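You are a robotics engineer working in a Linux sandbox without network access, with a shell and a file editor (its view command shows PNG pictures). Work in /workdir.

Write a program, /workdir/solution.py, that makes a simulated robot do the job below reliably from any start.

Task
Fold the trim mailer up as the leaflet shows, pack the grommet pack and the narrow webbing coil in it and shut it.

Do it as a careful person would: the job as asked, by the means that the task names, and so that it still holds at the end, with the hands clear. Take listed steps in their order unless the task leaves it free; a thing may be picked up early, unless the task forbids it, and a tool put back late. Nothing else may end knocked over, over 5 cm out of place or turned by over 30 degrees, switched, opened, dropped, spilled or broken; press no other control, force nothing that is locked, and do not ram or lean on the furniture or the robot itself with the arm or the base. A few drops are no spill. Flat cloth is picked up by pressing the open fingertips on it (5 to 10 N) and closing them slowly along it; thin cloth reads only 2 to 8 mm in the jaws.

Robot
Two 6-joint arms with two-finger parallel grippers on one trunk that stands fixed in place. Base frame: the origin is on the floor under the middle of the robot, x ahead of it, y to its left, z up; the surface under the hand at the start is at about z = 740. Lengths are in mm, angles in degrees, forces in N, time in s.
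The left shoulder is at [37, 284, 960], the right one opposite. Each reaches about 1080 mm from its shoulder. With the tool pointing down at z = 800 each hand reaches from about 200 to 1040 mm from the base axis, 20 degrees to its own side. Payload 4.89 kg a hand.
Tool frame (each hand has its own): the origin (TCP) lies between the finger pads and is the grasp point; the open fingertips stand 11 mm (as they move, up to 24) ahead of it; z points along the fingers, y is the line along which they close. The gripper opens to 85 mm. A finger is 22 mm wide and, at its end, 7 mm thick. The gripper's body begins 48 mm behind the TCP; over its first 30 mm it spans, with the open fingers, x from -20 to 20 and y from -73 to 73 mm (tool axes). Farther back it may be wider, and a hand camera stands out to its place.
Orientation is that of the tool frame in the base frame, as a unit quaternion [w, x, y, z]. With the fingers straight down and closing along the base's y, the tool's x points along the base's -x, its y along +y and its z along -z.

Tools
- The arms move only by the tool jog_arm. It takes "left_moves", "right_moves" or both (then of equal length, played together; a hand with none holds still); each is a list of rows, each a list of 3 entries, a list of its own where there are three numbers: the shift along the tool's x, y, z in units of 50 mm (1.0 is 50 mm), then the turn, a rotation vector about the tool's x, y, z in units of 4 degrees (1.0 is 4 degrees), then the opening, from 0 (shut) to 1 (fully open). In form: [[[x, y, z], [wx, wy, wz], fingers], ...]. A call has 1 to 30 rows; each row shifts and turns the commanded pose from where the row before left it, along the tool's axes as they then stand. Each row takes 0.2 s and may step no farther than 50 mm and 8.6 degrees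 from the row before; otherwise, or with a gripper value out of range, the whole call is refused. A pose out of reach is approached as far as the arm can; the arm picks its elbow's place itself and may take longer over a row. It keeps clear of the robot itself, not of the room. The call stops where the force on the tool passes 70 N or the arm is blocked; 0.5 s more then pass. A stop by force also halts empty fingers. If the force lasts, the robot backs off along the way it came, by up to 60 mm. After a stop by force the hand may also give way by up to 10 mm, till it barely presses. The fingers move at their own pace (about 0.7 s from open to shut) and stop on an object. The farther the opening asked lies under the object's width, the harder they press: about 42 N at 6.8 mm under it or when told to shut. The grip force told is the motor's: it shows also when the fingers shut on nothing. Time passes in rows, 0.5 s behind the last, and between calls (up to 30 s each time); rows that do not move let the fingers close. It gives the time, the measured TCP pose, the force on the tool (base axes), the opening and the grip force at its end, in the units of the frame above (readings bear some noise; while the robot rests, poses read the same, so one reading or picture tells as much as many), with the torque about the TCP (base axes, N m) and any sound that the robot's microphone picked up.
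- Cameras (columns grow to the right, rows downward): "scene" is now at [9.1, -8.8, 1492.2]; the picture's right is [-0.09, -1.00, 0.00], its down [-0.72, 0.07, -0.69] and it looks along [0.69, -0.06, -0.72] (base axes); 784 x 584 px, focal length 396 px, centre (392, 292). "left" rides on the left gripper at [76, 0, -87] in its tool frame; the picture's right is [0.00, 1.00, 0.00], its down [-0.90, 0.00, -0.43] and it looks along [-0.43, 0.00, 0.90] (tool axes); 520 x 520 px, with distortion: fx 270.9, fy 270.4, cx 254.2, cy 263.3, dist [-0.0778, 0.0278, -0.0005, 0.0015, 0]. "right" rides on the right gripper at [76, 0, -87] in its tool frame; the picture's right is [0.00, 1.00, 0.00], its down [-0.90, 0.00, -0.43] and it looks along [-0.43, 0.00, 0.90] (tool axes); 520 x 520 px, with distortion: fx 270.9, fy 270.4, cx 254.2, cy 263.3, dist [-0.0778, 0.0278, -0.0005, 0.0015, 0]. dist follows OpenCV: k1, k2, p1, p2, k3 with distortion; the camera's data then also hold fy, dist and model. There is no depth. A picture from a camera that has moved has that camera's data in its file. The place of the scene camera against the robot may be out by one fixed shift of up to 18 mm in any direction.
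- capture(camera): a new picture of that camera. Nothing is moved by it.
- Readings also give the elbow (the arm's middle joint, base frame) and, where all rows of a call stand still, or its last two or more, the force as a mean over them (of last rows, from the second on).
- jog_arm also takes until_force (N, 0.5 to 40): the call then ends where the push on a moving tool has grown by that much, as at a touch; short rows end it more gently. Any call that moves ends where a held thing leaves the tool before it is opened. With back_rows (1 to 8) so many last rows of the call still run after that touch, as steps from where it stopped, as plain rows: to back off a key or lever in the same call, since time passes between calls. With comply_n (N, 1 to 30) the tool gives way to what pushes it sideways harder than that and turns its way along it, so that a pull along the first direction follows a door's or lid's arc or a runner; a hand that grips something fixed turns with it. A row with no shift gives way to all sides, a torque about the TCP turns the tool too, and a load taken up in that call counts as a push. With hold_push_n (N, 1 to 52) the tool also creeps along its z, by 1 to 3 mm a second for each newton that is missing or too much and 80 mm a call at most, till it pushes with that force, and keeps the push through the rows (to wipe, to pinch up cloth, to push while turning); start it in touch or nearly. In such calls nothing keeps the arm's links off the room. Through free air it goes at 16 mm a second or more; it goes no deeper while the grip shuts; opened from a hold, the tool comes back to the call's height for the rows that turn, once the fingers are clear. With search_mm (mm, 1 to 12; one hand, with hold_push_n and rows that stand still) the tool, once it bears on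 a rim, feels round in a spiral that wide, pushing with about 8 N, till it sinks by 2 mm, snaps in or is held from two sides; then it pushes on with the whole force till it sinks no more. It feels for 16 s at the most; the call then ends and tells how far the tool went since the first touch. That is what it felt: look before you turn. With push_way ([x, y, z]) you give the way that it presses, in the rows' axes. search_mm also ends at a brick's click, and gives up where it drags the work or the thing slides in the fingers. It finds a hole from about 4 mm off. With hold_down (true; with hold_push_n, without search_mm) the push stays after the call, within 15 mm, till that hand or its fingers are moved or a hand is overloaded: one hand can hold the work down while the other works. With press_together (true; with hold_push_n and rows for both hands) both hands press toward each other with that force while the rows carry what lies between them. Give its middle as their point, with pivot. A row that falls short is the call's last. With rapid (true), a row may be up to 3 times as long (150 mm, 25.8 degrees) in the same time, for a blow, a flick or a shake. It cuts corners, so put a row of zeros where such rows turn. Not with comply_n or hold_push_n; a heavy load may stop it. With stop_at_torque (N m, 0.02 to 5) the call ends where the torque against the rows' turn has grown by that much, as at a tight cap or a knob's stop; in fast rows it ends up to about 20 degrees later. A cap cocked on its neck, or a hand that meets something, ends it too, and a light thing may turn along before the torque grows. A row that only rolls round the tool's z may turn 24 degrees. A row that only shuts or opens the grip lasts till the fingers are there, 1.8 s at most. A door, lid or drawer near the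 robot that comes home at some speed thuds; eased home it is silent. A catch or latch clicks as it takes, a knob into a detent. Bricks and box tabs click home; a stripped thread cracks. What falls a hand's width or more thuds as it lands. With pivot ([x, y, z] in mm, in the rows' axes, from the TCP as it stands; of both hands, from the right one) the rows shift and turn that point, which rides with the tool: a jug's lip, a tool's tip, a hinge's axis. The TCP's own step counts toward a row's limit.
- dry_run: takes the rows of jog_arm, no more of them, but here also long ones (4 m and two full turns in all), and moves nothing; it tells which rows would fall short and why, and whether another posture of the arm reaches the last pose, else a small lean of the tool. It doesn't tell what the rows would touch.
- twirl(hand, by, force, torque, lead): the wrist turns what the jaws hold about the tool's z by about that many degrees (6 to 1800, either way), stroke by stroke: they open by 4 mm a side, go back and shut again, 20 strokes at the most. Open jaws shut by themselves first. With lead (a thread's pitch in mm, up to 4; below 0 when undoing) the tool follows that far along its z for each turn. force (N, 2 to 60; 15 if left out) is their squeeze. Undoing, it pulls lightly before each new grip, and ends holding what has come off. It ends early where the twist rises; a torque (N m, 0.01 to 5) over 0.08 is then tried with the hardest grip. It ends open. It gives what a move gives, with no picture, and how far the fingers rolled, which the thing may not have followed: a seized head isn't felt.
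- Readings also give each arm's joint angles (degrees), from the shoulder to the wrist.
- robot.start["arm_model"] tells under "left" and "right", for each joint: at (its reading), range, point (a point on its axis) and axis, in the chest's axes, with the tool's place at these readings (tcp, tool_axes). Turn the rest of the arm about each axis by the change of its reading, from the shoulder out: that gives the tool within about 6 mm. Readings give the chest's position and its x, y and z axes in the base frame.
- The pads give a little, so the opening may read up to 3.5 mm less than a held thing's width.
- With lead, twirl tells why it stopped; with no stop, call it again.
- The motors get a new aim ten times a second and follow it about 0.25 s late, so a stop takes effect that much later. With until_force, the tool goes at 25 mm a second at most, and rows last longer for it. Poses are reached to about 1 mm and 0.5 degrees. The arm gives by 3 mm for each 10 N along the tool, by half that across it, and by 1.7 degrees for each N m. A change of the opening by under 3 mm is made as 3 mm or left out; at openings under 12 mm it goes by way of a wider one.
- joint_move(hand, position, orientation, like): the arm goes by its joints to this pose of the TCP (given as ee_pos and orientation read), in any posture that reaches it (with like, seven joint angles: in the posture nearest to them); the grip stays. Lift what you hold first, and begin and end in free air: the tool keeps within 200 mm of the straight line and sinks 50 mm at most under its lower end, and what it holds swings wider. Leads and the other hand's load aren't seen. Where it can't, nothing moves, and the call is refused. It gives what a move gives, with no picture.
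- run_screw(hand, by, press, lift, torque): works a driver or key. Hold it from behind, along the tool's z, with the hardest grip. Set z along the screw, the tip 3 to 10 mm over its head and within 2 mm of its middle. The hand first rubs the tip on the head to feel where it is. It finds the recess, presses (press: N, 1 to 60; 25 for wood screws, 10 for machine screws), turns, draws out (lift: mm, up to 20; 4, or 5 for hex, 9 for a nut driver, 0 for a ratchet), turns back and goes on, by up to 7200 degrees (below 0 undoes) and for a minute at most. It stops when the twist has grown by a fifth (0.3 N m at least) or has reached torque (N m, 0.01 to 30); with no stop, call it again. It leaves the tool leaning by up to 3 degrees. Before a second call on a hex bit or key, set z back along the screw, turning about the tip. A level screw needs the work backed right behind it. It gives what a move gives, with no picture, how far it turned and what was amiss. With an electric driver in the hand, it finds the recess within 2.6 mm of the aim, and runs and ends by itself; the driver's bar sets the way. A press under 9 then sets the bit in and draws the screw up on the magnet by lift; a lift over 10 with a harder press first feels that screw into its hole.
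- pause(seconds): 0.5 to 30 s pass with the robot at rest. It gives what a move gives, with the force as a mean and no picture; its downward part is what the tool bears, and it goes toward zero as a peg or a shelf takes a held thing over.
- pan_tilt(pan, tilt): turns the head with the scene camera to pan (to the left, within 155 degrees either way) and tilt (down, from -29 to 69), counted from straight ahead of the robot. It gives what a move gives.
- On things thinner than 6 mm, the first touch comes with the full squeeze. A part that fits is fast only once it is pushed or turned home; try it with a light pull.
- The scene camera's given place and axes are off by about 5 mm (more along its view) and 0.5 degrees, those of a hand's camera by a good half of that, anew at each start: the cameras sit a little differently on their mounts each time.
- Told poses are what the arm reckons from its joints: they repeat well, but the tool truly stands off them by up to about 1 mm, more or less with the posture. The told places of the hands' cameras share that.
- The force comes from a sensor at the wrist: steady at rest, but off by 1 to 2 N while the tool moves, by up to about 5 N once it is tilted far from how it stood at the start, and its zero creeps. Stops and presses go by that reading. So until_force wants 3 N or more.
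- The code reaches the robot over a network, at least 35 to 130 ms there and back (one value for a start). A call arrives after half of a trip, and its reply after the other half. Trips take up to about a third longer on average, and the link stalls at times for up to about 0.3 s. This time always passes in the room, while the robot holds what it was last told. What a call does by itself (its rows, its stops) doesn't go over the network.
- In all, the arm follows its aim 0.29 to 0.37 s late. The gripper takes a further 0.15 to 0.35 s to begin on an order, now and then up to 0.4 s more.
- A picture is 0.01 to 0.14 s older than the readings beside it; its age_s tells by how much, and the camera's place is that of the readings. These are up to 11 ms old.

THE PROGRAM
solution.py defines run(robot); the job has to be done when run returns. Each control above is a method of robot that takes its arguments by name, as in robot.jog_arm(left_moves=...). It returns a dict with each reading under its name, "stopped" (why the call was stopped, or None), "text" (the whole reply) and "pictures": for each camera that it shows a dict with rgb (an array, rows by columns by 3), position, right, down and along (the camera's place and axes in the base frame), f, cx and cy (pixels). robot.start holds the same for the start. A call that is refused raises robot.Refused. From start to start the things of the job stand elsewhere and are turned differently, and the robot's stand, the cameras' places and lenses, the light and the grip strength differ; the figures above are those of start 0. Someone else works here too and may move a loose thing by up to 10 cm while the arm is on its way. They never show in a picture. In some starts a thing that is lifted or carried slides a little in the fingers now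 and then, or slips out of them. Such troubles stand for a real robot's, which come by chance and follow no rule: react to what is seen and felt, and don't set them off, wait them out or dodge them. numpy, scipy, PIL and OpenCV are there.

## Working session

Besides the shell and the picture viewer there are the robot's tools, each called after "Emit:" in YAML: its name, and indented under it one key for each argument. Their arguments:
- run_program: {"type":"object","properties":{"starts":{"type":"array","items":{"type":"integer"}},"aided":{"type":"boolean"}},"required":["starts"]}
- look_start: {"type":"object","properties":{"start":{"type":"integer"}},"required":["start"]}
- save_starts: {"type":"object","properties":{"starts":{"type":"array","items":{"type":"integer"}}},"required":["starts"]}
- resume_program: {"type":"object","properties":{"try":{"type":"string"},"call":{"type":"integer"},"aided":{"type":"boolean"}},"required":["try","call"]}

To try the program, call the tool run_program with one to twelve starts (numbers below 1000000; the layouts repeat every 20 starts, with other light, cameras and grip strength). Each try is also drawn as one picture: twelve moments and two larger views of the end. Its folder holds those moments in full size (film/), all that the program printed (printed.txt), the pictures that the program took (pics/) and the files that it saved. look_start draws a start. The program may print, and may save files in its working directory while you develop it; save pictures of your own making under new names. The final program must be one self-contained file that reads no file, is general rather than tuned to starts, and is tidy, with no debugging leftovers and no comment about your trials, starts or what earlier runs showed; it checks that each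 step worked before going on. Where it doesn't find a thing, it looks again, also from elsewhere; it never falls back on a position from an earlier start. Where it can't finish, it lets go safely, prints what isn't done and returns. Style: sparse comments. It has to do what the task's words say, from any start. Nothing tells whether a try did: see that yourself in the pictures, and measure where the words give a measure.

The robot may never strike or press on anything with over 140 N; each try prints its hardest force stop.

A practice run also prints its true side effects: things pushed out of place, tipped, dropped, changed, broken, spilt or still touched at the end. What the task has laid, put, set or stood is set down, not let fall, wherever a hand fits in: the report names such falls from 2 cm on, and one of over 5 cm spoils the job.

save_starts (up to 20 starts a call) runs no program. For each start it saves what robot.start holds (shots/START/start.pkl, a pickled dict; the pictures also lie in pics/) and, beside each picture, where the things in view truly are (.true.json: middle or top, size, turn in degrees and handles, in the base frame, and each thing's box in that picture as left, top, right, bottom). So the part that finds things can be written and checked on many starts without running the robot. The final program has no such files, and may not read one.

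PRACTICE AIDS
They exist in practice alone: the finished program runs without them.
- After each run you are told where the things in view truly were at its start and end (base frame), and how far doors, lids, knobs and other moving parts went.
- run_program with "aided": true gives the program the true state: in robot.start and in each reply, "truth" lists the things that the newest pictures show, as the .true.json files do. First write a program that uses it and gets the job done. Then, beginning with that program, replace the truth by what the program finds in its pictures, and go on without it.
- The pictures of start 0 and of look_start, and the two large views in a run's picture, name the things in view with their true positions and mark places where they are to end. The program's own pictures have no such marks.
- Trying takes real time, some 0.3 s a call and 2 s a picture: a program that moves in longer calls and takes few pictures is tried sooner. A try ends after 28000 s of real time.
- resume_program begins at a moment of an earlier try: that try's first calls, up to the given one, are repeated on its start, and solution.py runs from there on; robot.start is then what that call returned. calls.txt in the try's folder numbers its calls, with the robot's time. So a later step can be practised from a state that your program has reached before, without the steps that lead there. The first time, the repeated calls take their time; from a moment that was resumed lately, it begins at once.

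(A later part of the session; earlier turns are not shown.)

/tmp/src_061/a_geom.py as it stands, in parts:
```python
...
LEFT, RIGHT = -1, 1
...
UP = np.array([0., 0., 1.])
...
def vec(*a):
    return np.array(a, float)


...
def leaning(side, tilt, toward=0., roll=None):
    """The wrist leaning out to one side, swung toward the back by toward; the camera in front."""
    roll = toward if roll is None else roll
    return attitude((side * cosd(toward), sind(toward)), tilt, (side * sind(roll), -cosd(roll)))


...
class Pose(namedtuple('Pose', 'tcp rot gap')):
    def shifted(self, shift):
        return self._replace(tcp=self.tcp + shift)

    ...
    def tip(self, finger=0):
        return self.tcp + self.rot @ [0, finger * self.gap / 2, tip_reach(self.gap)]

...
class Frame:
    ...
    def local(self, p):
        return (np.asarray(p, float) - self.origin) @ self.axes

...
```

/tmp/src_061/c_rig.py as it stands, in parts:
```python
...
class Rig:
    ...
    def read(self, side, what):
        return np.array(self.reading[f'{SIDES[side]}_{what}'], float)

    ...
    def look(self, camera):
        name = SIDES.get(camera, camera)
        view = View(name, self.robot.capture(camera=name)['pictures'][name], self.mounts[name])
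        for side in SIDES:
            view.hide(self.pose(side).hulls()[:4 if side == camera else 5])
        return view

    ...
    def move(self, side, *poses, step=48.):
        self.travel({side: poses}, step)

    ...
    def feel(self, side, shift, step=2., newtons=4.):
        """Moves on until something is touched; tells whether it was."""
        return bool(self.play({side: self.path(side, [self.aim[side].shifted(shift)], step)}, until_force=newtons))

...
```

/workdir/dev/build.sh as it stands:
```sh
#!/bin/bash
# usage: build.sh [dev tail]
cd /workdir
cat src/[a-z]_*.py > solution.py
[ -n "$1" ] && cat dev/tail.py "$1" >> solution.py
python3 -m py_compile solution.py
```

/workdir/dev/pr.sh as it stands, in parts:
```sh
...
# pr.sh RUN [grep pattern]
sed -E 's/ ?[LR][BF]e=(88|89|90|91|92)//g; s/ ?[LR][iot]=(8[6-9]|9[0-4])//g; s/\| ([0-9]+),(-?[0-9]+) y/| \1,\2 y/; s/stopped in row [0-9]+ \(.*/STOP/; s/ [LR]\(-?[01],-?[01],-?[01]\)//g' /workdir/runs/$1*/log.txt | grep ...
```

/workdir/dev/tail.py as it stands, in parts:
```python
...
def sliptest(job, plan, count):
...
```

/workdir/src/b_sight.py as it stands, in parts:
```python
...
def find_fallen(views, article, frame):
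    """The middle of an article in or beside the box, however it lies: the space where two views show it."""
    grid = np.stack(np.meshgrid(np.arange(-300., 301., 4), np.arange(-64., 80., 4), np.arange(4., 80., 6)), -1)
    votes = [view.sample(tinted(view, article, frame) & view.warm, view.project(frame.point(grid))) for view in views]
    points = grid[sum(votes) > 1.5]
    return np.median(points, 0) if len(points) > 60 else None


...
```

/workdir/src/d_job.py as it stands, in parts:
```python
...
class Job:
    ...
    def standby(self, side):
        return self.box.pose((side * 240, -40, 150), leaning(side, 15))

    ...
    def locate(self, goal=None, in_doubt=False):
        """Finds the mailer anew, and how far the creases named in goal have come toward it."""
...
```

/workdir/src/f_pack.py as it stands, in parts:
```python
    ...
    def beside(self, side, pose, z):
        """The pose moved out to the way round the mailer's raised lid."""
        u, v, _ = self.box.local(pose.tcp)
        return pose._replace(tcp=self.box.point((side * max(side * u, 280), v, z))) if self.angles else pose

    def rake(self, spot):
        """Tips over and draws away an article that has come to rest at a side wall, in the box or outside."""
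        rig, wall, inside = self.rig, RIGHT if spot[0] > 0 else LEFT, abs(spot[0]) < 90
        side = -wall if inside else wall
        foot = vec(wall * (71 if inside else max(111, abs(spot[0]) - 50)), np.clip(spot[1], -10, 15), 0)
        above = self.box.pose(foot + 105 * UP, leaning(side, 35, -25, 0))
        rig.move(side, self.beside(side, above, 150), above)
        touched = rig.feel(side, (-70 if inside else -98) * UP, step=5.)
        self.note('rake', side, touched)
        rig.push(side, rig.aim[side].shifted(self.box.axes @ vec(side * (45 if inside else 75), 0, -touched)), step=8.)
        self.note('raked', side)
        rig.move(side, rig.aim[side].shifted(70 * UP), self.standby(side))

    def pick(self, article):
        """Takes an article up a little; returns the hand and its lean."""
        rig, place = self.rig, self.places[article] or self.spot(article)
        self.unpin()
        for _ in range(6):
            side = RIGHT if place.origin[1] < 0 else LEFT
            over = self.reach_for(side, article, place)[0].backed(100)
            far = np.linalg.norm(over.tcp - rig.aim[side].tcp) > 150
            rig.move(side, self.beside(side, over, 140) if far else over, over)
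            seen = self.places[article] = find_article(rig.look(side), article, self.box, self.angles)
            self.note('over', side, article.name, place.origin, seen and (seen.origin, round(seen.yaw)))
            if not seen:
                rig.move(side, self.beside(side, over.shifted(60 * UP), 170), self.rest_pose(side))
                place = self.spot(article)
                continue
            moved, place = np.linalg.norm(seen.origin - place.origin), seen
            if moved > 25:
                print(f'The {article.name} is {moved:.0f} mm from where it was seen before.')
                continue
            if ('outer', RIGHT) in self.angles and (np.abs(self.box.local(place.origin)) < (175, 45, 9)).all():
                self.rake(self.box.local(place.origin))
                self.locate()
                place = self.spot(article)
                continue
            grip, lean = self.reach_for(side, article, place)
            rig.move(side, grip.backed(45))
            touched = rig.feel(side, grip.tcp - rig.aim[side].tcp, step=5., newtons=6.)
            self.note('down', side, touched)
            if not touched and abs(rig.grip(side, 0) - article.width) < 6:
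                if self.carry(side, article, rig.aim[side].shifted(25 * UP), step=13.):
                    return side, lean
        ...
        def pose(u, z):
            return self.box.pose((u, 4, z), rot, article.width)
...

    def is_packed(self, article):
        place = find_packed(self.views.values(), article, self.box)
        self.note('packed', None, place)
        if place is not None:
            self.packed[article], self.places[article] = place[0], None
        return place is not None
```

Emit:
resume_program:
  try: "073_start2006"
  call: 237
  aided: true

```text
start 2006: the program crashed; ended at 603 s after 176 calls; force stops 0; side effects: to grommets was dropped, not set down; to webbing was dropped, not set down; grommet pack was let fall 7 cm into its place; narrow webbing coil was let fall 8 cm into its place; picture: runs/077_start2006/film.png
truly, at the start (base frame, mm): trim mailer middle [683.0, 57.0, 741.0], turned -96.0 degrees; grommet pack middle [725.0, -352.0, 748.0], turned -121.0 degrees; trim mailer inside top [687.0, 57.0, 743.0], turned -96.0 degrees; narrow webbing coil middle [827.0, 286.0, 748.0], turned 138.0 degrees; trim mailer left inner wall middle [702.0, 243.0, 741.0], turned to 0.0 degrees (shut 90.0, open 0.0); trim mailer left wall top middle [699.0, 211.0, 741.0], turned to 0.0 degrees (shut 90.0, open 0.0); trim mailer left outer wall middle [695.0, 179.0, 741.0], turned to -0.0 degrees (shut 90.0, open 0.0); trim mailer left back ear middle [778.0, 163.0, 741.0], turned to 0.0 degrees (shut 90.0, open 0.0); trim mailer left front ear middle [611.0, 180.0, 741.0], turned to -0.0 degrees (shut 90.0, open 0.0); trim mailer right front ear middle [588.0, -49.0, 741.0], turned to -0.0 degrees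 (shut 90.0, open 0.0); trim mailer right inner wall middle [665.0, -129.0, 741.0], turned to 0.0 degrees (shut 90.0, open 0.0); trim mailer right wall top middle [668.0, -97.0, 741.0], turned to 0.0 degrees (shut 90.0, open 0.0); trim mailer left lid wing middle [863.0, 143.0, 741.0], turned to 0.0 degrees (shut 90.0, open 0.0); trim mailer right outer wall middle [671.0, -65.0, 741.0], turned to -0.0 degrees (shut 90.0, open 0.0); trim mailer back wall middle [768.0, 48.0, 741.0], turned to -0.0 degrees (shut 90.0, open 0.0); trim mailer front wall middle [598.0, 65.0, 741.0], turned to 0.0 degrees (shut 90.0, open 0.0)
truly, at the end (base frame, mm): trim mailer middle [644.0, 4.0, 741.0], turned -89.0 degrees; grommet pack middle [647.0, -65.0, 769.0], turned 141.0 degrees; trim mailer inside top [648.0, 4.0, 743.0], turned -89.0 degrees; narrow webbing coil middle [647.0, 42.0, 751.0], turned -162.0 degrees; trim mailer left wall top middle [643.0, 95.0, 799.0], turned to 92.5 degrees (shut 90.0, open 0.0); trim mailer left inner wall middle [643.0, 91.0, 771.0], turned to 86.8 degrees (shut 90.0, open 0.0); trim mailer left outer wall middle [643.0, 98.0, 771.0], turned to 89.5 degrees (shut 90.0, open 0.0); trim mailer front wall middle [587.0, 4.0, 770.0], turned to 89.4 degrees (shut 90.0, open 0.0); trim mailer back wall middle [701.0, 5.0, 771.0], turned to 89.4 degrees (shut 90.0, open 0.0); trim mailer left lid wing middle [700.0, 108.0, 855.0], turned to 0.0 degrees (shut 90.0, open 0.0); trim mailer lid middle [701.0, 5.0, 854.0], turned to 0.2 degrees (shut 90.0, open 0.0); trim mailer right inner wall middle [645.0, -82.0, 771.0], turned to 87.2 degrees (shut 90.0, open 0.0); trim mailer right wall top middle [645.0, -86.0, 799.0], turned to 92.1 degrees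 (shut 90.0, open 0.0); trim mailer right outer wall middle [645.0, -89.0, 771.0], turned to 89.5 degrees (shut 90.0, open 0.0); trim mailer tuck flap middle [702.0, 5.0, 935.0], turned to -0.0 degrees (shut 90.0, open 0.0); trim mailer right lid wing middle [701.0, -98.0, 855.0], turned to 4.2 degrees (shut 90.0, open 0.0)
truly, parts that move: trim mailer left inner wall turns from 90 (shut) to 0 (open) degrees: 0 at the start, 0 to 86.8 on the way, 86.8 at the end; trim mailer left wall top turns from 90 (shut) to 0 (open) degrees: 0 at the start, 0 to 92.5 on the way, 92.5 at the end; trim mailer left outer wall turns from 90 (shut) to 0 (open) degrees: -0 at the start, -0 to 89.5 on the way, 89.5 at the end; trim mailer left back ear turns from 90 (shut) to 0 (open) degrees: 0 at the start, 0 to 89.5 on the way, 89.5 at the end; trim mailer left front ear turns from 90 (shut) to 0 (open) degrees: -0 at the start, -0 to 89.5 on the way, 89.5 at the end; trim mailer right front ear turns from 90 (shut) to 0 (open) degrees: -0 at the start, -0 to 89.5 on the way, 89.5 at the end; trim mailer right inner wall turns from 90 (shut) to 0 (open) degrees: 0 at the start, 0 to 87.2 on the way, 87.2 at the end; trim mailer right wall top turns from 90 (shut) to 0 (open) degrees: 0 at the start, 0 to 92.1 on the way, 92.1 at the end
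0 narr[-279, 187, 8] y-132 t0
490.2 packed [48.  3.]   grom[70, 1, 29] y-143 t90 narr[-278, 187, 8] y-132 t0
490.2 DONE pack the grommet pack   grom[70, 1, 29] y-143 t90 narr[-278, 187, 8] y-132 t0
The webbing coil is 69 mm from where it was seen before.
SLIP at 120 grom[70, 1, 29] y-143 t90 narr[-168, 7, 8] y-68 t180
522.0 fallen [-168.    0.   22.]   grom[70, 1, 29] y-143 t90 narr[-168, 7, 8] y-68 t180
522.0 packed None   grom[70, 1, 29] y-143 t90 narr[-168, 7, 8] y-68 t180
533.3 rake False [-116.8    7.3    7.8] [ 0.5 -0.8 -0.9] grom[70, 1, 29] y-143 t90 narr[-168, 7, 8] y-68 t180
536.0 raked [-191.7    6.9    7.9] [ 1.1 -2.6  2.1] grom[70, 1, 29] y-143 t90 narr[-240, 8, 8] y-69 t180
SLIP at 97 grom[69, 1, 29] y-143 t90 narr[-142, 3, 8] y-128 t0
557.9 fallen [-144.   -4.   22.]   grom[69, 1, 29] y-143 t90 narr[-142, 3, 8] y-128 t0
557.9 packed None   grom[69, 1, 29] y-143 t90 narr[-142, 3, 8] y-128 t0
570.9 rake True [-110.4    3.1   19.9] [ 0.8 -0.5  0.8] grom[69, 1, 29] y-143 t90 narr[-142, 3, 8] y-128 t0
573.5 raked [-184.2    2.8   20.4] [ 0.  -3.1  5. ] grom[69, 1, 29] y-143 t90 narr[-214, 4, 8] y-129 t0
SLIP at 84 grom[70, 1, 29] y-129 t90 narr[-37, 3, 11] y-72 t180
595.6 fallen [-36.   0.  22.]   grom[69, 1, 29] y-129 t90 narr[-38, 3, 11] y-72 t180
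603.0 rake False [-72.   -0.5  36.2] [0.  0.2 0.7] grom[69, 1, 29] y-129 t90 narr[-38, 3, 11] y-72 t180
Traceback (most recent call last):
  File "solution.py", line 1532, in run
    try: f(job, job.rig)
         ~^^^^^^^^^^^^^^
  File "solution.py", line 1631, in run
    sliptest(job, [130, 118, 88, 120, 97, 84], 2)
    ~~~~~~~~^^^^^^^^^^^^^^^^^^^^^^^^^^^^^^^^^^^^^
  File "solution.py", line 1628, in sliptest
    go(job, steps[:count])
    ~~^^^^^^^^^^^^^^^^^^^^
  File "solution.py", line 1567, in go
    job.perform(s); job.note('DONE ' + s.name)
    ~~~~~~~~~~~^^^
  File "solution.py", line 1477, in perform
    step.action()
    ~~~~~~~~~~~^^
  File "solution.py", line 1330, in pack
    self.rake(spot)
    ~~~~~~~~~^^^^^^
  File "solution.py", line 1224, in rake
    self.note('rake', side, touched)
    ~~~~~~~~~^^^^^^^^^^^^^^^^^^^^^^^
  File "solution.py", line 1625, in n2
    if n[0] > 5: raise SystemError('too many')
                 ^^^^^^^^^^^^^^^^^^^^^^^^^^^^^
SystemError: too many
```

```bash
cd /workdir && cut -c1-170 runs/077_start2006/printed.txt | head -22; ls runs/077_start2006/pics | tail -22
```

```text
SLIP at 130 grom[132, 1, 8] y1 t0 narr[-279, 187, 8] y-132 t0
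407.7 fallen [136.  -8.  22.]   grom[132, 1, 8] y1 t0 narr[-279, 187, 8] y-132 t0
407.7 packed None   grom[132, 1, 8] y1 t0 narr[-279, 187, 8] y-132 t0
421.2 rake True [111.1   0.8  21.4] [0.4 0.7 1.3] grom[132, 1, 8] y1 t0 narr[-279, 187, 8] y-132 t0
423.9 raked [185.2   1.1  21.6] [-0.3  2.1  2.2] grom[183, 2, 8] y2 t0 narr[-279, 187, 8] y-132 t0
SLIP at 118 grom[140, 3, 26] y2 t90 narr[-279, 187, 8] y-132 t0
445.1 fallen [140.   4.  34.]   grom[141, 3, 26] y2 t90 narr[-279, 187, 8] y-132 t0
455.6 rake True [109.9   3.   31.2] [0.1 0.5 1.1] grom[145, 3, 27] y-177 t99 narr[-279, 187, 8] y-132 t0
458.2 raked [185.5   3.7  29.7] [-0.1  1.   0. ] grom[177, 4, 8] y-177 t180 narr[-279, 187, 8] y-132 t0
459.9 packed None   grom[177, 4, 8] y-177 t180 narr[-279, 187, 8] y-132 t0
SLIP at 88 grom[69, 2, 29] y-170 t90 narr[-279, 187, 8] y-132 t0
479.2 fallen [72.  4. 46.]   grom[70, 1, 29] y-170 t90 narr[-279, 187, 8] y-132 t0
486.0 rake True [71.6  4.6 59.7] [-0.1 -0.6  1.4] grom[70, 1, 29] y-174 t90 narr[-279, 187, 8] y-132 t0
487.9 raked [26.1  4.5 58.7] [ 0.2 -0.7  0. ] grom[70, 1, 29] y-143 t90 narr[-279, 187, 8] y-132 t0
490.2 packed [48.  3.]   grom[70, 1, 29] y-143 t90 narr[-278, 187, 8] y-132 t0
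490.2 DONE pack the grommet pack   grom[70, 1, 29] y-143 t90 narr[-278, 187, 8] y-132 t0
The webbing coil is 69 mm from where it was seen before.
SLIP at 120 grom[70, 1, 29] y-143 t90 narr[-168, 7, 8] y-68 t180
522.0 fallen [-168.    0.   22.]   grom[70, 1, 29] y-143 t90 narr[-168, 7, 8] y-68 t180
522.0 packed None   grom[70, 1, 29] y-143 t90 narr[-168, 7, 8] y-68 t180
533.3 rake False [-116.8    7.3    7.8] [ 0.5 -0.8 -0.9] grom[70, 1, 29] y-143 t90 narr[-168, 7, 8] y-68 t180
536.0 raked [-191.7    6.9    7.9] [ 1.1 -2.6  2.1] grom[70, 1, 29] y-143 t90 narr[-240, 8, 8] y-69 t180
428_scene.json
428_scene.png
430_left.json
430_left.png
435_left.json
435_left.png
436_right.json
436_right.png
437_scene.json
437_scene.png
438_scene.json
438_scene.png
440_left.json
440_left.png
451_left.json
451_left.png
452_right.json
452_right.png
453_scene.json
453_scene.png
454_scene.json
454_scene.png
```

```bash
cd /workdir && ls runs/058_start212 | head; grep -n -i -B2 -A6 "slipped" runs/058_start212/log.txt | cut -c1-220; grep -l -i "slipped" runs/*/printed.txt runs/*/log.txt 2>/dev/null; cat dev/sum.sh
```

```text
calls.txt
film
film.png
loc033.pkl
loc066.pkl
loc092.pkl
loc129.pkl
loc143.pkl
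loc156.pkl
loc170.pkl
runs/060_start321/log.txt
runs/060_start338/log.txt
#!/bin/bash
for d in /workdir/runs/$1_*; do echo "== ${d##*start} $(tail -1 $d/calls.txt | cut -d' ' -f2)s lid=$(grep 'DONE shut' $d/log.txt | grep -oE ' lid=[0-9]+' ) $(grep -E '^[0-9. ]+DONE pack the webb' $d/log.txt | grep -oE '[gn][0-9]+,-?[0-9]+,[0-9]+' | tr '\n' ' ')"
grep -B1 -E 'slipped' $d/log.txt | grep carried | sed -E 's/\|.* (g[0-9]+,-?[0-9]+,[0-9]+)/ \1/; s/\| [0-9]+,-?[0-9]+ y-?[0-9]+ \|//; s/stopped.*//; s/ +/ /g; s/^/  SLIP/'
grep -E 'Trying|Stopped|FAIL|from where' $d/log.txt | cut -c1-150 | sed 's/^/  /'; done
```

```bash
cd /workdir && ls runs/058_start212 | grep -v pkl; grep -n -E "carried|over |set |packed|DONE pack|down " runs/058_start212/log.txt | sed -E 's/ ?[LR][BF]e=(88|89|90|91|92)//g; s/ ?[LR][iot]=(8[6-9]|9[0-4])//g' | cut -c1-260; dev/sum.sh 060 | grep -B1 SLIP; cat runs/058_start212/printed.txt | head
```

```text
calls.txt
film
film.png
log.txt
pics
printed.txt
solution.py
6: 37.3 hover 0.0 |  | 627,1 y-89 | L(0,0,0) R(1,0,0)   
17: 95.2 hover 0.0 | B=82 Rlidwg=6 | 625,2 y-89 | L(0,0,0) R(1,0,0)   
32:173.8 hover 0.0 | B=75 F=76 Rlidwg=5 | 590,1 y-88 | L(-0,-0,0) R(0,0,0)   
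58:282.4 hover 0.1 | B=88 F=88 Rlidwg=5 | 591,1 y-89 | L(0,0,0) R(-1,-1,-1)   
76:352.0 DONE set the box back | Rlidwg=5 g784,-384,748 n818,298,748 | 649,1 y-88 | L(0,0,0) R(0,1,1)   
77:354.8 over grommet pack [ 786. -380.  740.] (array([ 783. , -382. ,  739.6]), 82) | B=89 F=89 Rlidwg=5 g784,-384,748 n818,298,748 | 649,1 y-88 | L(0,-0,-0) R(0,0,0) [379.7  95.3 112. ]  
78:359.0 down False | B=89 F=89 Rlidwg=5 g810,-292,748 n818,298,748 | 649,1 y-88 | L(0,-0,-1) R(0,0,-0) [385.2 122.3  16.4]  
79:365.1 over grommet pack [ 783.  -382.   739.6] (array([ 808. , -293. ,  739.6]), 92) | B=89 F=89 Rlidwg=5 g810,-292,748 n818,298,748 | 649,1 y-88 | L(0,0,-0) R(0,0,0) [380.7  92.  112.4]  
80:366.7 over grommet pack [ 808.  -293.   739.6] (array([ 808. , -291. ,  739.6]), 92) | F=89 Rlidwg=5 g810,-292,748 n818,298,748 | 649,1 y-88 | L(-0,0,-0) R(0,0,0) [298.4 118.7 112.1]  
81:371.0 down False | F=89 Rlidwg=5 g810,-292,748 n818,298,748 | 649,1 y-88 | L(-0,0,-0) R(-1,0,1) [296.6 149.3  15.4]  
82:374.5 carried 52.1 | F=89 Rlidwg=5 g809,-291,774 n818,298,748 | 649,1 y-88 | L(-0,0,-0) R(0,0,0) [296.6 152.   31.5]  
83:376.4 carried 27.6 | B=89 F=89 Rlidwg=5 g753,-265,748 n818,298,748 | 649,1 y-88 | L(-0,1,-0) R(0,0,0) [221.1   5.7  36. ]  stopped in row 7 (right hand): the held thing left
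85:380.3 packed None | F=89 Rlidwg=5 | 649,1 y-88 | L(-0,0,-0) R(0,0,0)   
86:382.6 over grommet pack [ 755.  -262.   739.6] (array([ 751. , -264. ,  739.6]), 92) | Rlidwg=5 g753,-265,748 n818,298,748 | 649,1 y-88 | L(-0,0,-1) R(0,0,0) [267.8  65.8 111.9]  
87:386.6 down False | B=89 Rlidwg=5 g753,-265,748 n818,298,748 | 649,1 y-88 | L(-0,0,-1) R(-0,-0,-0) [267.5  93.8  16.4]  
88:390.0 carried 52.1 | B=89 Rlidwg=5 g752,-263,774 n818,298,748 | 649,1 y-88 | L(-0,0,-1) R(0,0,0) [267.6  96.5  32.3]  
89:392.2 carried 8.9 | B=89 F=89 Rlidwg=5 g673,-231,748 n818,298,748 | 649,1 y-88 | L(-0,1,-0) R(0,0,0) [174.9   5.5  91.4]  stopped in row 8 (right hand): the held thing left
91:396.2 packed None | F=89 Rlidwg=5 | 649,1 y-88 | L(-0,0,-1) R(0,0,0)   
92:398.6 over grommet pack [ 677.  -229.   739.6] (array([ 671. , -230. ,  739.6]), 90) | F=89 Rlidwg=5 g673,-231,748 n818,298,748 | 649,1 y-88 | L(-0,0,-0) R(0,0,0) [231.2 -11.6 111.8]  
93:402.6 down False | B=89 F=89 Rlidwg=5 g673,-231,748 n818,298,748 | 649,1 y-88 | L(-0,1,-1) R(-0,-0,-0) [231.6  13.4  16.8]  
94:406.0 carried 52.1 | B=89 F=89 Rlidwg=5 g674,-229,773 n818,298,748 | 649,1 y-88 | L(-0,1,-1) R(0,0,0) [231.7  16.3  32.9]  
95:409.4 carried 52.1 | B=89 F=89 Rlidwg=5 g656,-34,782 n818,298,748 | 649,1 y-88 | L(-0,0,-1) R(0,0,0) [36.3  3.  41.9]  
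96:412.2 set 52.1 | B=89 F=89 Rlidwg=5 g656,-34,757 n818,298,748 | 649,2 y-88 | L(-0,0,-0) R(-1,0,2) [36.5  3.8 16.5]  stopped in row 11 (right hand): the force on the t
98:418.6 packed [34. 23.] | Rlidwg=5 | 649,2 y-88 | L(-1,0,-1) R(0,0,0)   
99:418.6 DONE pack the grommet pack | Rlidwg=5 g656,-36,751 n818,298,748 | 649,2 y-88 | L(-1,0,-1) R(0,0,0)   
100:421.8 over webbing coil [819. 298. 740.] (array([818. , 298. , 739.6]), 0) | Rlidwg=5 g656,-36,751 n818,298,748 | 649,2 y-88 | L(0,0,0) R(0,0,-1) [-298.7  144.2  111.6]  
101:425.7 down False | F=89 Rlidwg=5 g656,-36,751 n818,298,748 | 649,2 y-88 | L(-0,1,0) R(-0,-0,-1) [-293.5  172.6   16.1]  
102:429.1 carried 55.7 | F=89 Rlidwg=5 g656,-36,751 n818,298,773 | 649,2 y-88 | L(0,0,0) R(-0,-0,-0) [-292.9  175.4   32.7]  
103:433.1 carried 0.0 | B=89 F=89 g656,-36,751 n652,20,751 | 649,2 y-88 | L(0,0,0) R(-1,-0,-1) [-38.1   4.5  43.7]  stopped in row 16 (left hand): the held thing left
105:438.7 packed [-23.  -4.] | F=89 Rlidwg=5 | 649,2 y-88 | L(0,0,0) R(-0,-0,-1)   
106:438.7 DONE pack the webbing coil | F=89 Rlidwg=5 g656,-36,751 n652,20,751 | 649,2 y-88 | L(0,0,0) R(-0,-0,-1)   
117:493.6 hover 0.1 | B=90 F=90 Llidwg=87 Rlidwg=88 | 653,3 y-89 | L(0,-0,-0) R(0,0,0)   
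124:534.9 down 4 | B=91 F=89 Llidwg=89 lid=90 Rlidwg=89 tuck=90 g661,-34,751 n659,22,751 | 656,4 y-90 | L(-0,1,3) R(-0,0,17) [ -0.  -33.7  67.1]  
== 321 533.4s lid= lid=90 g648,-39,751 n649,38,751 
  SLIP376.3 carried 32.8 g827,-299,748 n744,369,748 L(-0,0,-0) R(0,0,0) [297.8 180.3 30.3] 
--
== 338 633.5s lid= lid=89 g653,-34,751 n653,43,751 
  SLIP485.6 carried 14.0 g674,-248,748 n738,372,748 L(1,0,0) R(0,0,0) [207.3 4.9 53.8] 
```

```bash
cd /workdir && awk '$2>428 && $2<440' runs/058_start212/calls.txt | cut -c1-150; cat > dev/e1.py <<'P'
def run(robot):
    robot.pause(seconds=1)
P
dev/build.sh dev/e1.py
```

```text
261 429.1 s jog_arm
262 433.1 s jog_arm
263 434.3 s jog_arm
264 437.1 s jog_arm
265 438.7 s jog_arm
266 438.8 s capture
267 438.9 s capture
268 439.1 s capture
```

Emit:
resume_program:
  try: "058_start212"
  call: 268
  aided: true

```text
start 212: the program ran to its end; ended at 441 s after 1 calls; force stops 0; side effects: none; picture: runs/078_start212/film.png
truly, at the start (base frame, mm): trim mailer middle [722.0, -8.0, 741.0], turned -57.0 degrees; grommet pack middle [784.0, -384.0, 748.0], turned 83.0 degrees; trim mailer inside top [725.0, -6.0, 743.0], turned -57.0 degrees; narrow webbing coil middle [818.0, 298.0, 748.0], turned -154.0 degrees; trim mailer left inner wall middle [619.0, 148.0, 741.0], turned to 0.0 degrees (shut 90.0, open 0.0); trim mailer left wall top middle [637.0, 121.0, 741.0], turned to 0.0 degrees (shut 90.0, open 0.0); trim mailer left outer wall middle [655.0, 94.0, 741.0], turned to -0.0 degrees (shut 90.0, open 0.0); trim mailer left front ear middle [589.0, 42.0, 741.0], turned to -0.0 degrees (shut 90.0, open 0.0); trim mailer left back ear middle [729.0, 134.0, 741.0], turned to 0.0 degrees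 (shut 90.0, open 0.0); trim mailer left lid wing middle [807.0, 172.0, 741.0], turned to 0.0 degrees (shut 90.0, open 0.0); trim mailer front wall middle [651.0, -55.0, 741.0], turned to 0.0 degrees (shut 90.0, open 0.0); trim mailer back wall middle [794.0, 40.0, 741.0], turned to -0.0 degrees (shut 90.0, open 0.0); trim mailer right front ear middle [715.0, -150.0, 741.0], turned to -0.0 degrees (shut 90.0, open 0.0); trim mailer right inner wall middle [825.0, -163.0, 741.0], turned to 0.0 degrees (shut 90.0, open 0.0); trim mailer lid middle [863.0, 86.0, 741.0], turned to -0.0 degrees (shut 90.0, open 0.0); trim mailer right wall top middle [807.0, -137.0, 741.0], turned to 0.0 degrees (shut 90.0, open 0.0)
truly, at the end (base frame, mm): trim mailer middle [649.0, 2.0, 741.0], turned -88.0 degrees; grommet pack middle [656.0, -36.0, 751.0], turned 91.0 degrees; trim mailer inside top [653.0, 2.0, 743.0], turned -88.0 degrees; narrow webbing coil middle [652.0, 20.0, 751.0], turned 137.0 degrees; trim mailer right lid wing middle [708.0, -100.0, 855.0], turned to 5.2 degrees (shut 90.0, open 0.0); trim mailer left lid wing middle [704.0, 106.0, 855.0], turned to 0.0 degrees (shut 90.0, open 0.0); trim mailer right wall top middle [652.0, -89.0, 799.0], turned to 91.9 degrees (shut 90.0, open 0.0); trim mailer left wall top middle [647.0, 92.0, 799.0], turned to 92.4 degrees (shut 90.0, open 0.0); trim mailer right front ear middle [620.0, -89.0, 769.0], turned to 89.5 degrees (shut 90.0, open 0.0); trim mailer right outer wall middle [652.0, -92.0, 771.0], turned to 89.5 degrees (shut 90.0, open 0.0); trim mailer left front ear middle [615.0, 91.0, 769.0], turned to 89.5 degrees (shut 90.0, open 0.0); trim mailer left outer wall middle [647.0, 95.0, 771.0], turned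 to 89.5 degrees (shut 90.0, open 0.0); trim mailer right inner wall middle [652.0, -85.0, 771.0], turned to 87.4 degrees (shut 90.0, open 0.0); trim mailer left inner wall middle [647.0, 88.0, 771.0], turned to 86.9 degrees (shut 90.0, open 0.0); trim mailer left back ear middle [679.0, 93.0, 769.0], turned to 89.5 degrees (shut 90.0, open 0.0); trim mailer right back ear middle [684.0, -88.0, 769.0], turned to 89.5 degrees (shut 90.0, open 0.0)
truly, parts that move: trim mailer left inner wall turns from 90 (shut) to 0 (open) degrees: 0 at the start, 0 to 110.2 on the way, 86.9 at the end; trim mailer left wall top turns from 90 (shut) to 0 (open) degrees: 0 at the start, 0 to 93.7 on the way, 92.4 at the end; trim mailer left outer wall turns from 90 (shut) to 0 (open) degrees: -0 at the start, -0 to 91 on the way, 89.5 at the end; trim mailer left front ear turns from 90 (shut) to 0 (open) degrees: -0 at the start, -9.2 to 161.5 on the way, 89.5 at the end; trim mailer left back ear turns from 90 (shut) to 0 (open) degrees: 0 at the start, -0.8 to 158.1 on the way, 89.5 at the end; trim mailer left lid wing turns from 90 (shut) to 0 (open) degrees: 0 at the start, 0 to 0 on the way, 0 at the end; trim mailer front wall turns from 90 (shut) to 0 (open) degrees: 0 at the start, -3.5 to 139.3 on the way, 89.4 at the end; trim mailer back wall turns from 90 (shut) to 0 (open) degrees: -0 at the start, -0.7 to 141.3 on the way, 89.4 at the end
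```

```bash
cd /workdir && python3 - <<'P'
p='src/f_pack.py'; s=open(p).read()
a=s.index('    def rake(self'); b=s.index('    def pick(self')
s=s[:a]+'''    def rake(self, spot):
        """Tips over and draws away an article that has come to rest at a side wall, in the box or outside."""
        rig, wall, inside = self.rig, RIGHT if spot[0] > 0 else LEFT, abs(spot[0]) < 90
        side = -wall if inside else wall
        foot = vec(wall * (71 if inside else max(111, abs(spot[0]) - 50)), np.clip(spot[1], -10, 15), 0)
        above = self.box.pose(foot + 105 * UP, leaning(side, 35, -25, 0))
        rig.move(side, self.beside(side, above, 150), above)
        touched = rig.feel(side, (-70 if inside else -98) * UP, step=5.)
        self.note('rake', side, touched)
        sink = touched * (14 if self.box.local(rig.pose(side).tip())[2] > 45 else 1)
        rig.feel(side, self.box.axes @ vec(side * (45 if inside else 75), 0, -sink), step=5., newtons=15.)
        self.note('raked', side)
        rig.move(side, rig.aim[side].shifted(70 * UP), self.standby(side))

    def lay_flat(self, article):
        """Sees to it that an article which has slipped neither stands on edge nor leans on the box."""
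        for _ in range(3):
            self.locate()
            spot = find_fallen([*self.views.values(), self.rig.look('scene')], article, self.box)
            self.note('fallen', None, spot)
            if spot is None or self.places[article] or (abs(spot[0]) < 90 and spot[2] < 30):
                return
            self.rake(spot)

'''+s[b:]
a=s.index("            self.locate()\n            spot = find_fallen([*self.views.values(), rig.look"); b=s.index("\n    def is_packed")
s=s[:a]+"            self.lay_flat(article)\n"+s[b:]
open(p,'w').write(s)
P
sed -i 's/if n\[0\] > 5/if n[0] > 9/' dev/tail.py
cat > dev/e1.py <<'P'
@guarded
def run(job, rig):
    sliptest(job, [130, 118, 88, 140, 92, 90], 2)
P
dev/build.sh dev/e1.py; sed -n '/def pack/,$p' src/f_pack.py
```

```text
    def pack(self, article):
        """Lays an article in the free half of the box, the hand tipped inward so that it clears the wall."""
        rig = self.rig
        side, lean = self.pick(article)
        slot = -np.copysign(1, sum(self.packed.values())) if self.packed else RIGHT
        rot = spin((0, 1, 0), -12 * slot) @ attitude((0, -1), lean)

        def pose(u, z):
            return self.box.pose((u, 4, z), rot, article.width)
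        low = rig.aim[side]
        way = [self.beside(side, low, self.box.local(low.tcp)[2]),
               low._replace(tcp=pose(side * 230, 35).tcp, rot=self.box.axes @ attitude((0, -1), lean)),
               pose(side * 170, 100), pose(37 * slot, 100), pose(37 * slot, 42)]
        delivered = self.deliver(side, article, *way)
        rig.move(side, self.beside(side, rig.aim[side], 150))
        if not delivered:
            self.lay_flat(article)

    def is_packed(self, article):
        place = find_packed(self.views.values(), article, self.box)
        self.note('packed', None, place)
        if place is not None:
            self.packed[article], self.places[article] = place[0], None
        return place is not None
```

Emit:
resume_program:
  try: "073_start2006"
  call: 237
  aided: true

```text
start 2006: the program ran to its end; ended at 602 s after 167 calls; force stops 0; side effects: to grommets was dropped, not set down; grommet pack was let fall 7 cm into its place; picture: runs/079_start2006/film.png
truly, at the start (base frame, mm): trim mailer middle [683.0, 57.0, 741.0], turned -96.0 degrees; grommet pack middle [725.0, -352.0, 748.0], turned -121.0 degrees; trim mailer inside top [687.0, 57.0, 743.0], turned -96.0 degrees; narrow webbing coil middle [827.0, 286.0, 748.0], turned 138.0 degrees; trim mailer left inner wall middle [702.0, 243.0, 741.0], turned to 0.0 degrees (shut 90.0, open 0.0); trim mailer left wall top middle [699.0, 211.0, 741.0], turned to 0.0 degrees (shut 90.0, open 0.0); trim mailer left outer wall middle [695.0, 179.0, 741.0], turned to -0.0 degrees (shut 90.0, open 0.0); trim mailer left back ear middle [778.0, 163.0, 741.0], turned to 0.0 degrees (shut 90.0, open 0.0); trim mailer left front ear middle [611.0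, 180.0, 741.0], turned to -0.0 degrees (shut 90.0, open 0.0); trim mailer right front ear middle [588.0, -49.0, 741.0], turned to -0.0 degrees (shut 90.0, open 0.0); trim mailer right inner wall middle [665.0, -129.0, 741.0], turned to 0.0 degrees (shut 90.0, open 0.0); trim mailer right wall top middle [668.0, -97.0, 741.0], turned to 0.0 degrees (shut 90.0, open 0.0); trim mailer left lid wing middle [863.0, 143.0, 741.0], turned to 0.0 degrees (shut 90.0, open 0.0); trim mailer right outer wall middle [671.0, -65.0, 741.0], turned to -0.0 degrees (shut 90.0, open 0.0); trim mailer back wall middle [768.0, 48.0, 741.0], turned to -0.0 degrees (shut 90.0, open 0.0); trim mailer front wall middle [598.0, 65.0, 741.0], turned to 0.0 degrees (shut 90.0, open 0.0)
truly, at the end (base frame, mm): trim mailer middle [644.0, 10.0, 741.0], turned -90.0 degrees; grommet pack middle [647.0, -21.0, 751.0], turned -88.0 degrees; trim mailer inside top [648.0, 10.0, 743.0], turned -90.0 degrees; narrow webbing coil middle [648.0, 48.0, 751.0], turned -165.0 degrees; trim mailer left lid wing middle [701.0, 114.0, 855.0], turned to 0.0 degrees (shut 90.0, open 0.0); trim mailer right lid wing middle [701.0, -93.0, 855.0], turned to 4.2 degrees (shut 90.0, open 0.0); trim mailer left wall top middle [643.0, 100.0, 799.0], turned to 92.5 degrees (shut 90.0, open 0.0); trim mailer right wall top middle [644.0, -80.0, 799.0], turned to 92.1 degrees (shut 90.0, open 0.0); trim mailer left outer wall middle [643.0, 104.0, 771.0], turned to 89.5 degrees (shut 90.0, open 0.0); trim mailer right outer wall middle [645.0, -83.0, 771.0], turned to 89.5 degrees (shut 90.0, open 0.0); trim mailer left inner wall middle [643.0, 97.0, 771.0], turned to 86.8 degrees (shut 90.0, open 0.0); trim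 mailer right inner wall middle [644.0, -76.0, 771.0], turned to 87.2 degrees (shut 90.0, open 0.0); trim mailer left back ear middle [675.0, 101.0, 769.0], turned to 89.5 degrees (shut 90.0, open 0.0); trim mailer right back ear middle [676.0, -80.0, 769.0], turned to 89.5 degrees (shut 90.0, open 0.0); trim mailer tuck flap middle [702.0, 11.0, 935.0], turned to -0.0 degrees (shut 90.0, open 0.0); trim mailer lid middle [701.0, 11.0, 854.0], turned to 0.2 degrees (shut 90.0, open 0.0)
truly, parts that move: trim mailer left inner wall turns from 90 (shut) to 0 (open) degrees: 0 at the start, 0 to 86.8 on the way, 86.8 at the end; trim mailer left wall top turns from 90 (shut) to 0 (open) degrees: 0 at the start, 0 to 92.5 on the way, 92.5 at the end; trim mailer left outer wall turns from 90 (shut) to 0 (open) degrees: -0 at the start, -0 to 89.5 on the way, 89.5 at the end; trim mailer left back ear turns from 90 (shut) to 0 (open) degrees: 0 at the start, 0 to 89.5 on the way, 89.5 at the end; trim mailer left front ear turns from 90 (shut) to 0 (open) degrees: -0 at the start, -0 to 89.5 on the way, 89.5 at the end; trim mailer right front ear turns from 90 (shut) to 0 (open) degrees: -0 at the start, -0 to 89.5 on the way, 89.5 at the end; trim mailer right inner wall turns from 90 (shut) to 0 (open) degrees: 0 at the start, 0 to 87.2 on the way, 87.2 at the end; trim mailer right wall top turns from 90 (shut) to 0 (open) degrees: 0 at the start, 0 to 92.1 on the way, 92.1 at the end
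 187, 8] y-132 t0
407.9 packed None   grom[130, 4, 8] y2 t0 narr[-279, 187, 8] y-132 t0
423.6 rake True [110.5   4.6  21.4] [0.2 0.3 1.1] grom[130, 4, 8] y2 t0 narr[-279, 187, 8] y-132 t0
427.5 raked [185.1   4.1  21.3] [ 0.3  0.5 -0.5] grom[139, 3, 8] y4 t0 narr[-279, 187, 8] y-132 t0
439.9 rake True [112.1   3.1  21.2] [-0.2  0.   1.7] grom[139, 3, 8] y4 t0 narr[-279, 187, 8] y-132 t0
443.8 raked [187.2   3.1  21.4] [-0.2  2.   2.9] grom[194, 5, 8] y11 t0 narr[-279, 187, 8] y-132 t0
SLIP at 118 grom[167, 9, 8] y-171 t180 narr[-279, 187, 8] y-132 t0
467.6 fallen [168.  -4.  22.]   grom[167, 9, 8] y-171 t180 narr[-279, 187, 8] y-132 t0
467.6 packed None   grom[167, 9, 8] y-171 t180 narr[-279, 187, 8] y-132 t0
479.2 rake False [116.4   8.8   7.5] [-0.1  0.5  0.5] grom[167, 9, 8] y-171 t180 narr[-279, 187, 8] y-132 t0
483.8 raked [191.1   8.    7.2] [0.3 0.7 0. ] grom[238, 9, 8] y-174 t180 narr[-279, 187, 8] y-132 t0
SLIP at 88 grom[30, 2, 11] y1 t0 narr[-279, 187, 8] y-132 t0
505.4 fallen [32.  0. 22.]   grom[30, 2, 11] y1 t0 narr[-279, 187, 8] y-132 t0
505.4 packed [ 27. -16.]   grom[30, 2, 11] y1 t0 narr[-279, 187, 8] y-132 t0
505.4 DONE pack the grommet pack   grom[30, 2, 11] y1 t0 narr[-279, 187, 8] y-132 t0
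SLIP at 140 grom[30, 2, 11] y1 t0 narr[-136, 3, 8] y-122 t0
527.5 fallen [-136.   -4.   22.]   grom[30, 2, 11] y1 t0 narr[-136, 3, 8] y-122 t0
527.5 packed None   grom[30, 2, 11] y1 t0 narr[-136, 3, 8] y-122 t0
543.0 rake False [-110.5    3.     8. ] [-0.2  0.   0.1] grom[30, 2, 11] y1 t0 narr[-163, 66, 8] y-124 t0
546.6 raked [-186.5    1.9    7.1] [ 0.2 -0.3 -0.1] grom[30, 2, 11] y1 t0 narr[-163, 66, 8] y-124 t0
SLIP at 92 grom[30, 2, 11] y1 t0 narr[-91, 4, 69] y-104 t2
568.9 fallen [-84.  16.  52.]   grom[31, 2, 11] y1 t0 narr[-90, 4, 69] y-104 t2
581.6 rake True [-70.3  14.1  58.2] [0.2 0.  0.7] grom[26, 2, 11] y1 t0 narr[-79, 5, 30] y-90 t88
585.2 raked [-25.4  14.   44.5] [ 0.2  0.4 -0.1] grom[26, 2, 11] y1 t0 narr[-78, 5, 30] y-89 t90
587.5 fallen [-72.   8.  34.]   grom[31, 2, 11] y1 t0 narr[-72, 5, 30] y-89 t90
594.7 rake True [-70.3   9.3  61.4] [ 0.1 -0.1  1.2] grom[31, 2, 11] y1 t0 narr[-72, 5, 30] y-89 t90
597.4 raked [-25.    8.8  47.7] [0.3 0.5 0.4] grom[31, 2, 11] y1 t0 narr[-37, 4, 11] y-75 t180
599.6 fallen [-36.   0.  22.]   grom[31, 2, 11] y1 t0 narr[-38, 4, 11] y-75 t180
599.6 packed [-28.  -2.]   grom[31, 2, 11] y1 t0 narr[-38, 4, 11] y-75 t180
599.6 DONE pack the webbing coil   grom[31, 2, 11] y1 t0 narr[-38, 4, 11] y-75 t180
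```

```bash
cd /workdir && cut -c1-170 runs/079_start2006/printed.txt | head -22
```

```text
SLIP at 130 grom[130, 4, 8] y2 t0 narr[-279, 187, 8] y-132 t0
407.9 fallen [136.  -4.  22.]   grom[130, 4, 8] y2 t0 narr[-279, 187, 8] y-132 t0
407.9 packed None   grom[130, 4, 8] y2 t0 narr[-279, 187, 8] y-132 t0
423.6 rake True [110.5   4.6  21.4] [0.2 0.3 1.1] grom[130, 4, 8] y2 t0 narr[-279, 187, 8] y-132 t0
427.5 raked [185.1   4.1  21.3] [ 0.3  0.5 -0.5] grom[139, 3, 8] y4 t0 narr[-279, 187, 8] y-132 t0
439.9 rake True [112.1   3.1  21.2] [-0.2  0.   1.7] grom[139, 3, 8] y4 t0 narr[-279, 187, 8] y-132 t0
443.8 raked [187.2   3.1  21.4] [-0.2  2.   2.9] grom[194, 5, 8] y11 t0 narr[-279, 187, 8] y-132 t0
SLIP at 118 grom[167, 9, 8] y-171 t180 narr[-279, 187, 8] y-132 t0
467.6 fallen [168.  -4.  22.]   grom[167, 9, 8] y-171 t180 narr[-279, 187, 8] y-132 t0
467.6 packed None   grom[167, 9, 8] y-171 t180 narr[-279, 187, 8] y-132 t0
479.2 rake False [116.4   8.8   7.5] [-0.1  0.5  0.5] grom[167, 9, 8] y-171 t180 narr[-279, 187, 8] y-132 t0
483.8 raked [191.1   8.    7.2] [0.3 0.7 0. ] grom[238, 9, 8] y-174 t180 narr[-279, 187, 8] y-132 t0
SLIP at 88 grom[30, 2, 11] y1 t0 narr[-279, 187, 8] y-132 t0
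505.4 fallen [32.  0. 22.]   grom[30, 2, 11] y1 t0 narr[-279, 187, 8] y-132 t0
505.4 packed [ 27. -16.]   grom[30, 2, 11] y1 t0 narr[-279, 187, 8] y-132 t0
505.4 DONE pack the grommet pack   grom[30, 2, 11] y1 t0 narr[-279, 187, 8] y-132 t0
SLIP at 140 grom[30, 2, 11] y1 t0 narr[-136, 3, 8] y-122 t0
527.5 fallen [-136.   -4.   22.]   grom[30, 2, 11] y1 t0 narr[-136, 3, 8] y-122 t0
527.5 packed None   grom[30, 2, 11] y1 t0 narr[-136, 3, 8] y-122 t0
543.0 rake False [-110.5    3.     8. ] [-0.2  0.   0.1] grom[30, 2, 11] y1 t0 narr[-163, 66, 8] y-124 t0
546.6 raked [-186.5    1.9    7.1] [ 0.2 -0.3 -0.1] grom[30, 2, 11] y1 t0 narr[-163, 66, 8] y-124 t0
SLIP at 92 grom[30, 2, 11] y1 t0 narr[-91, 4, 69] y-104 t2
```

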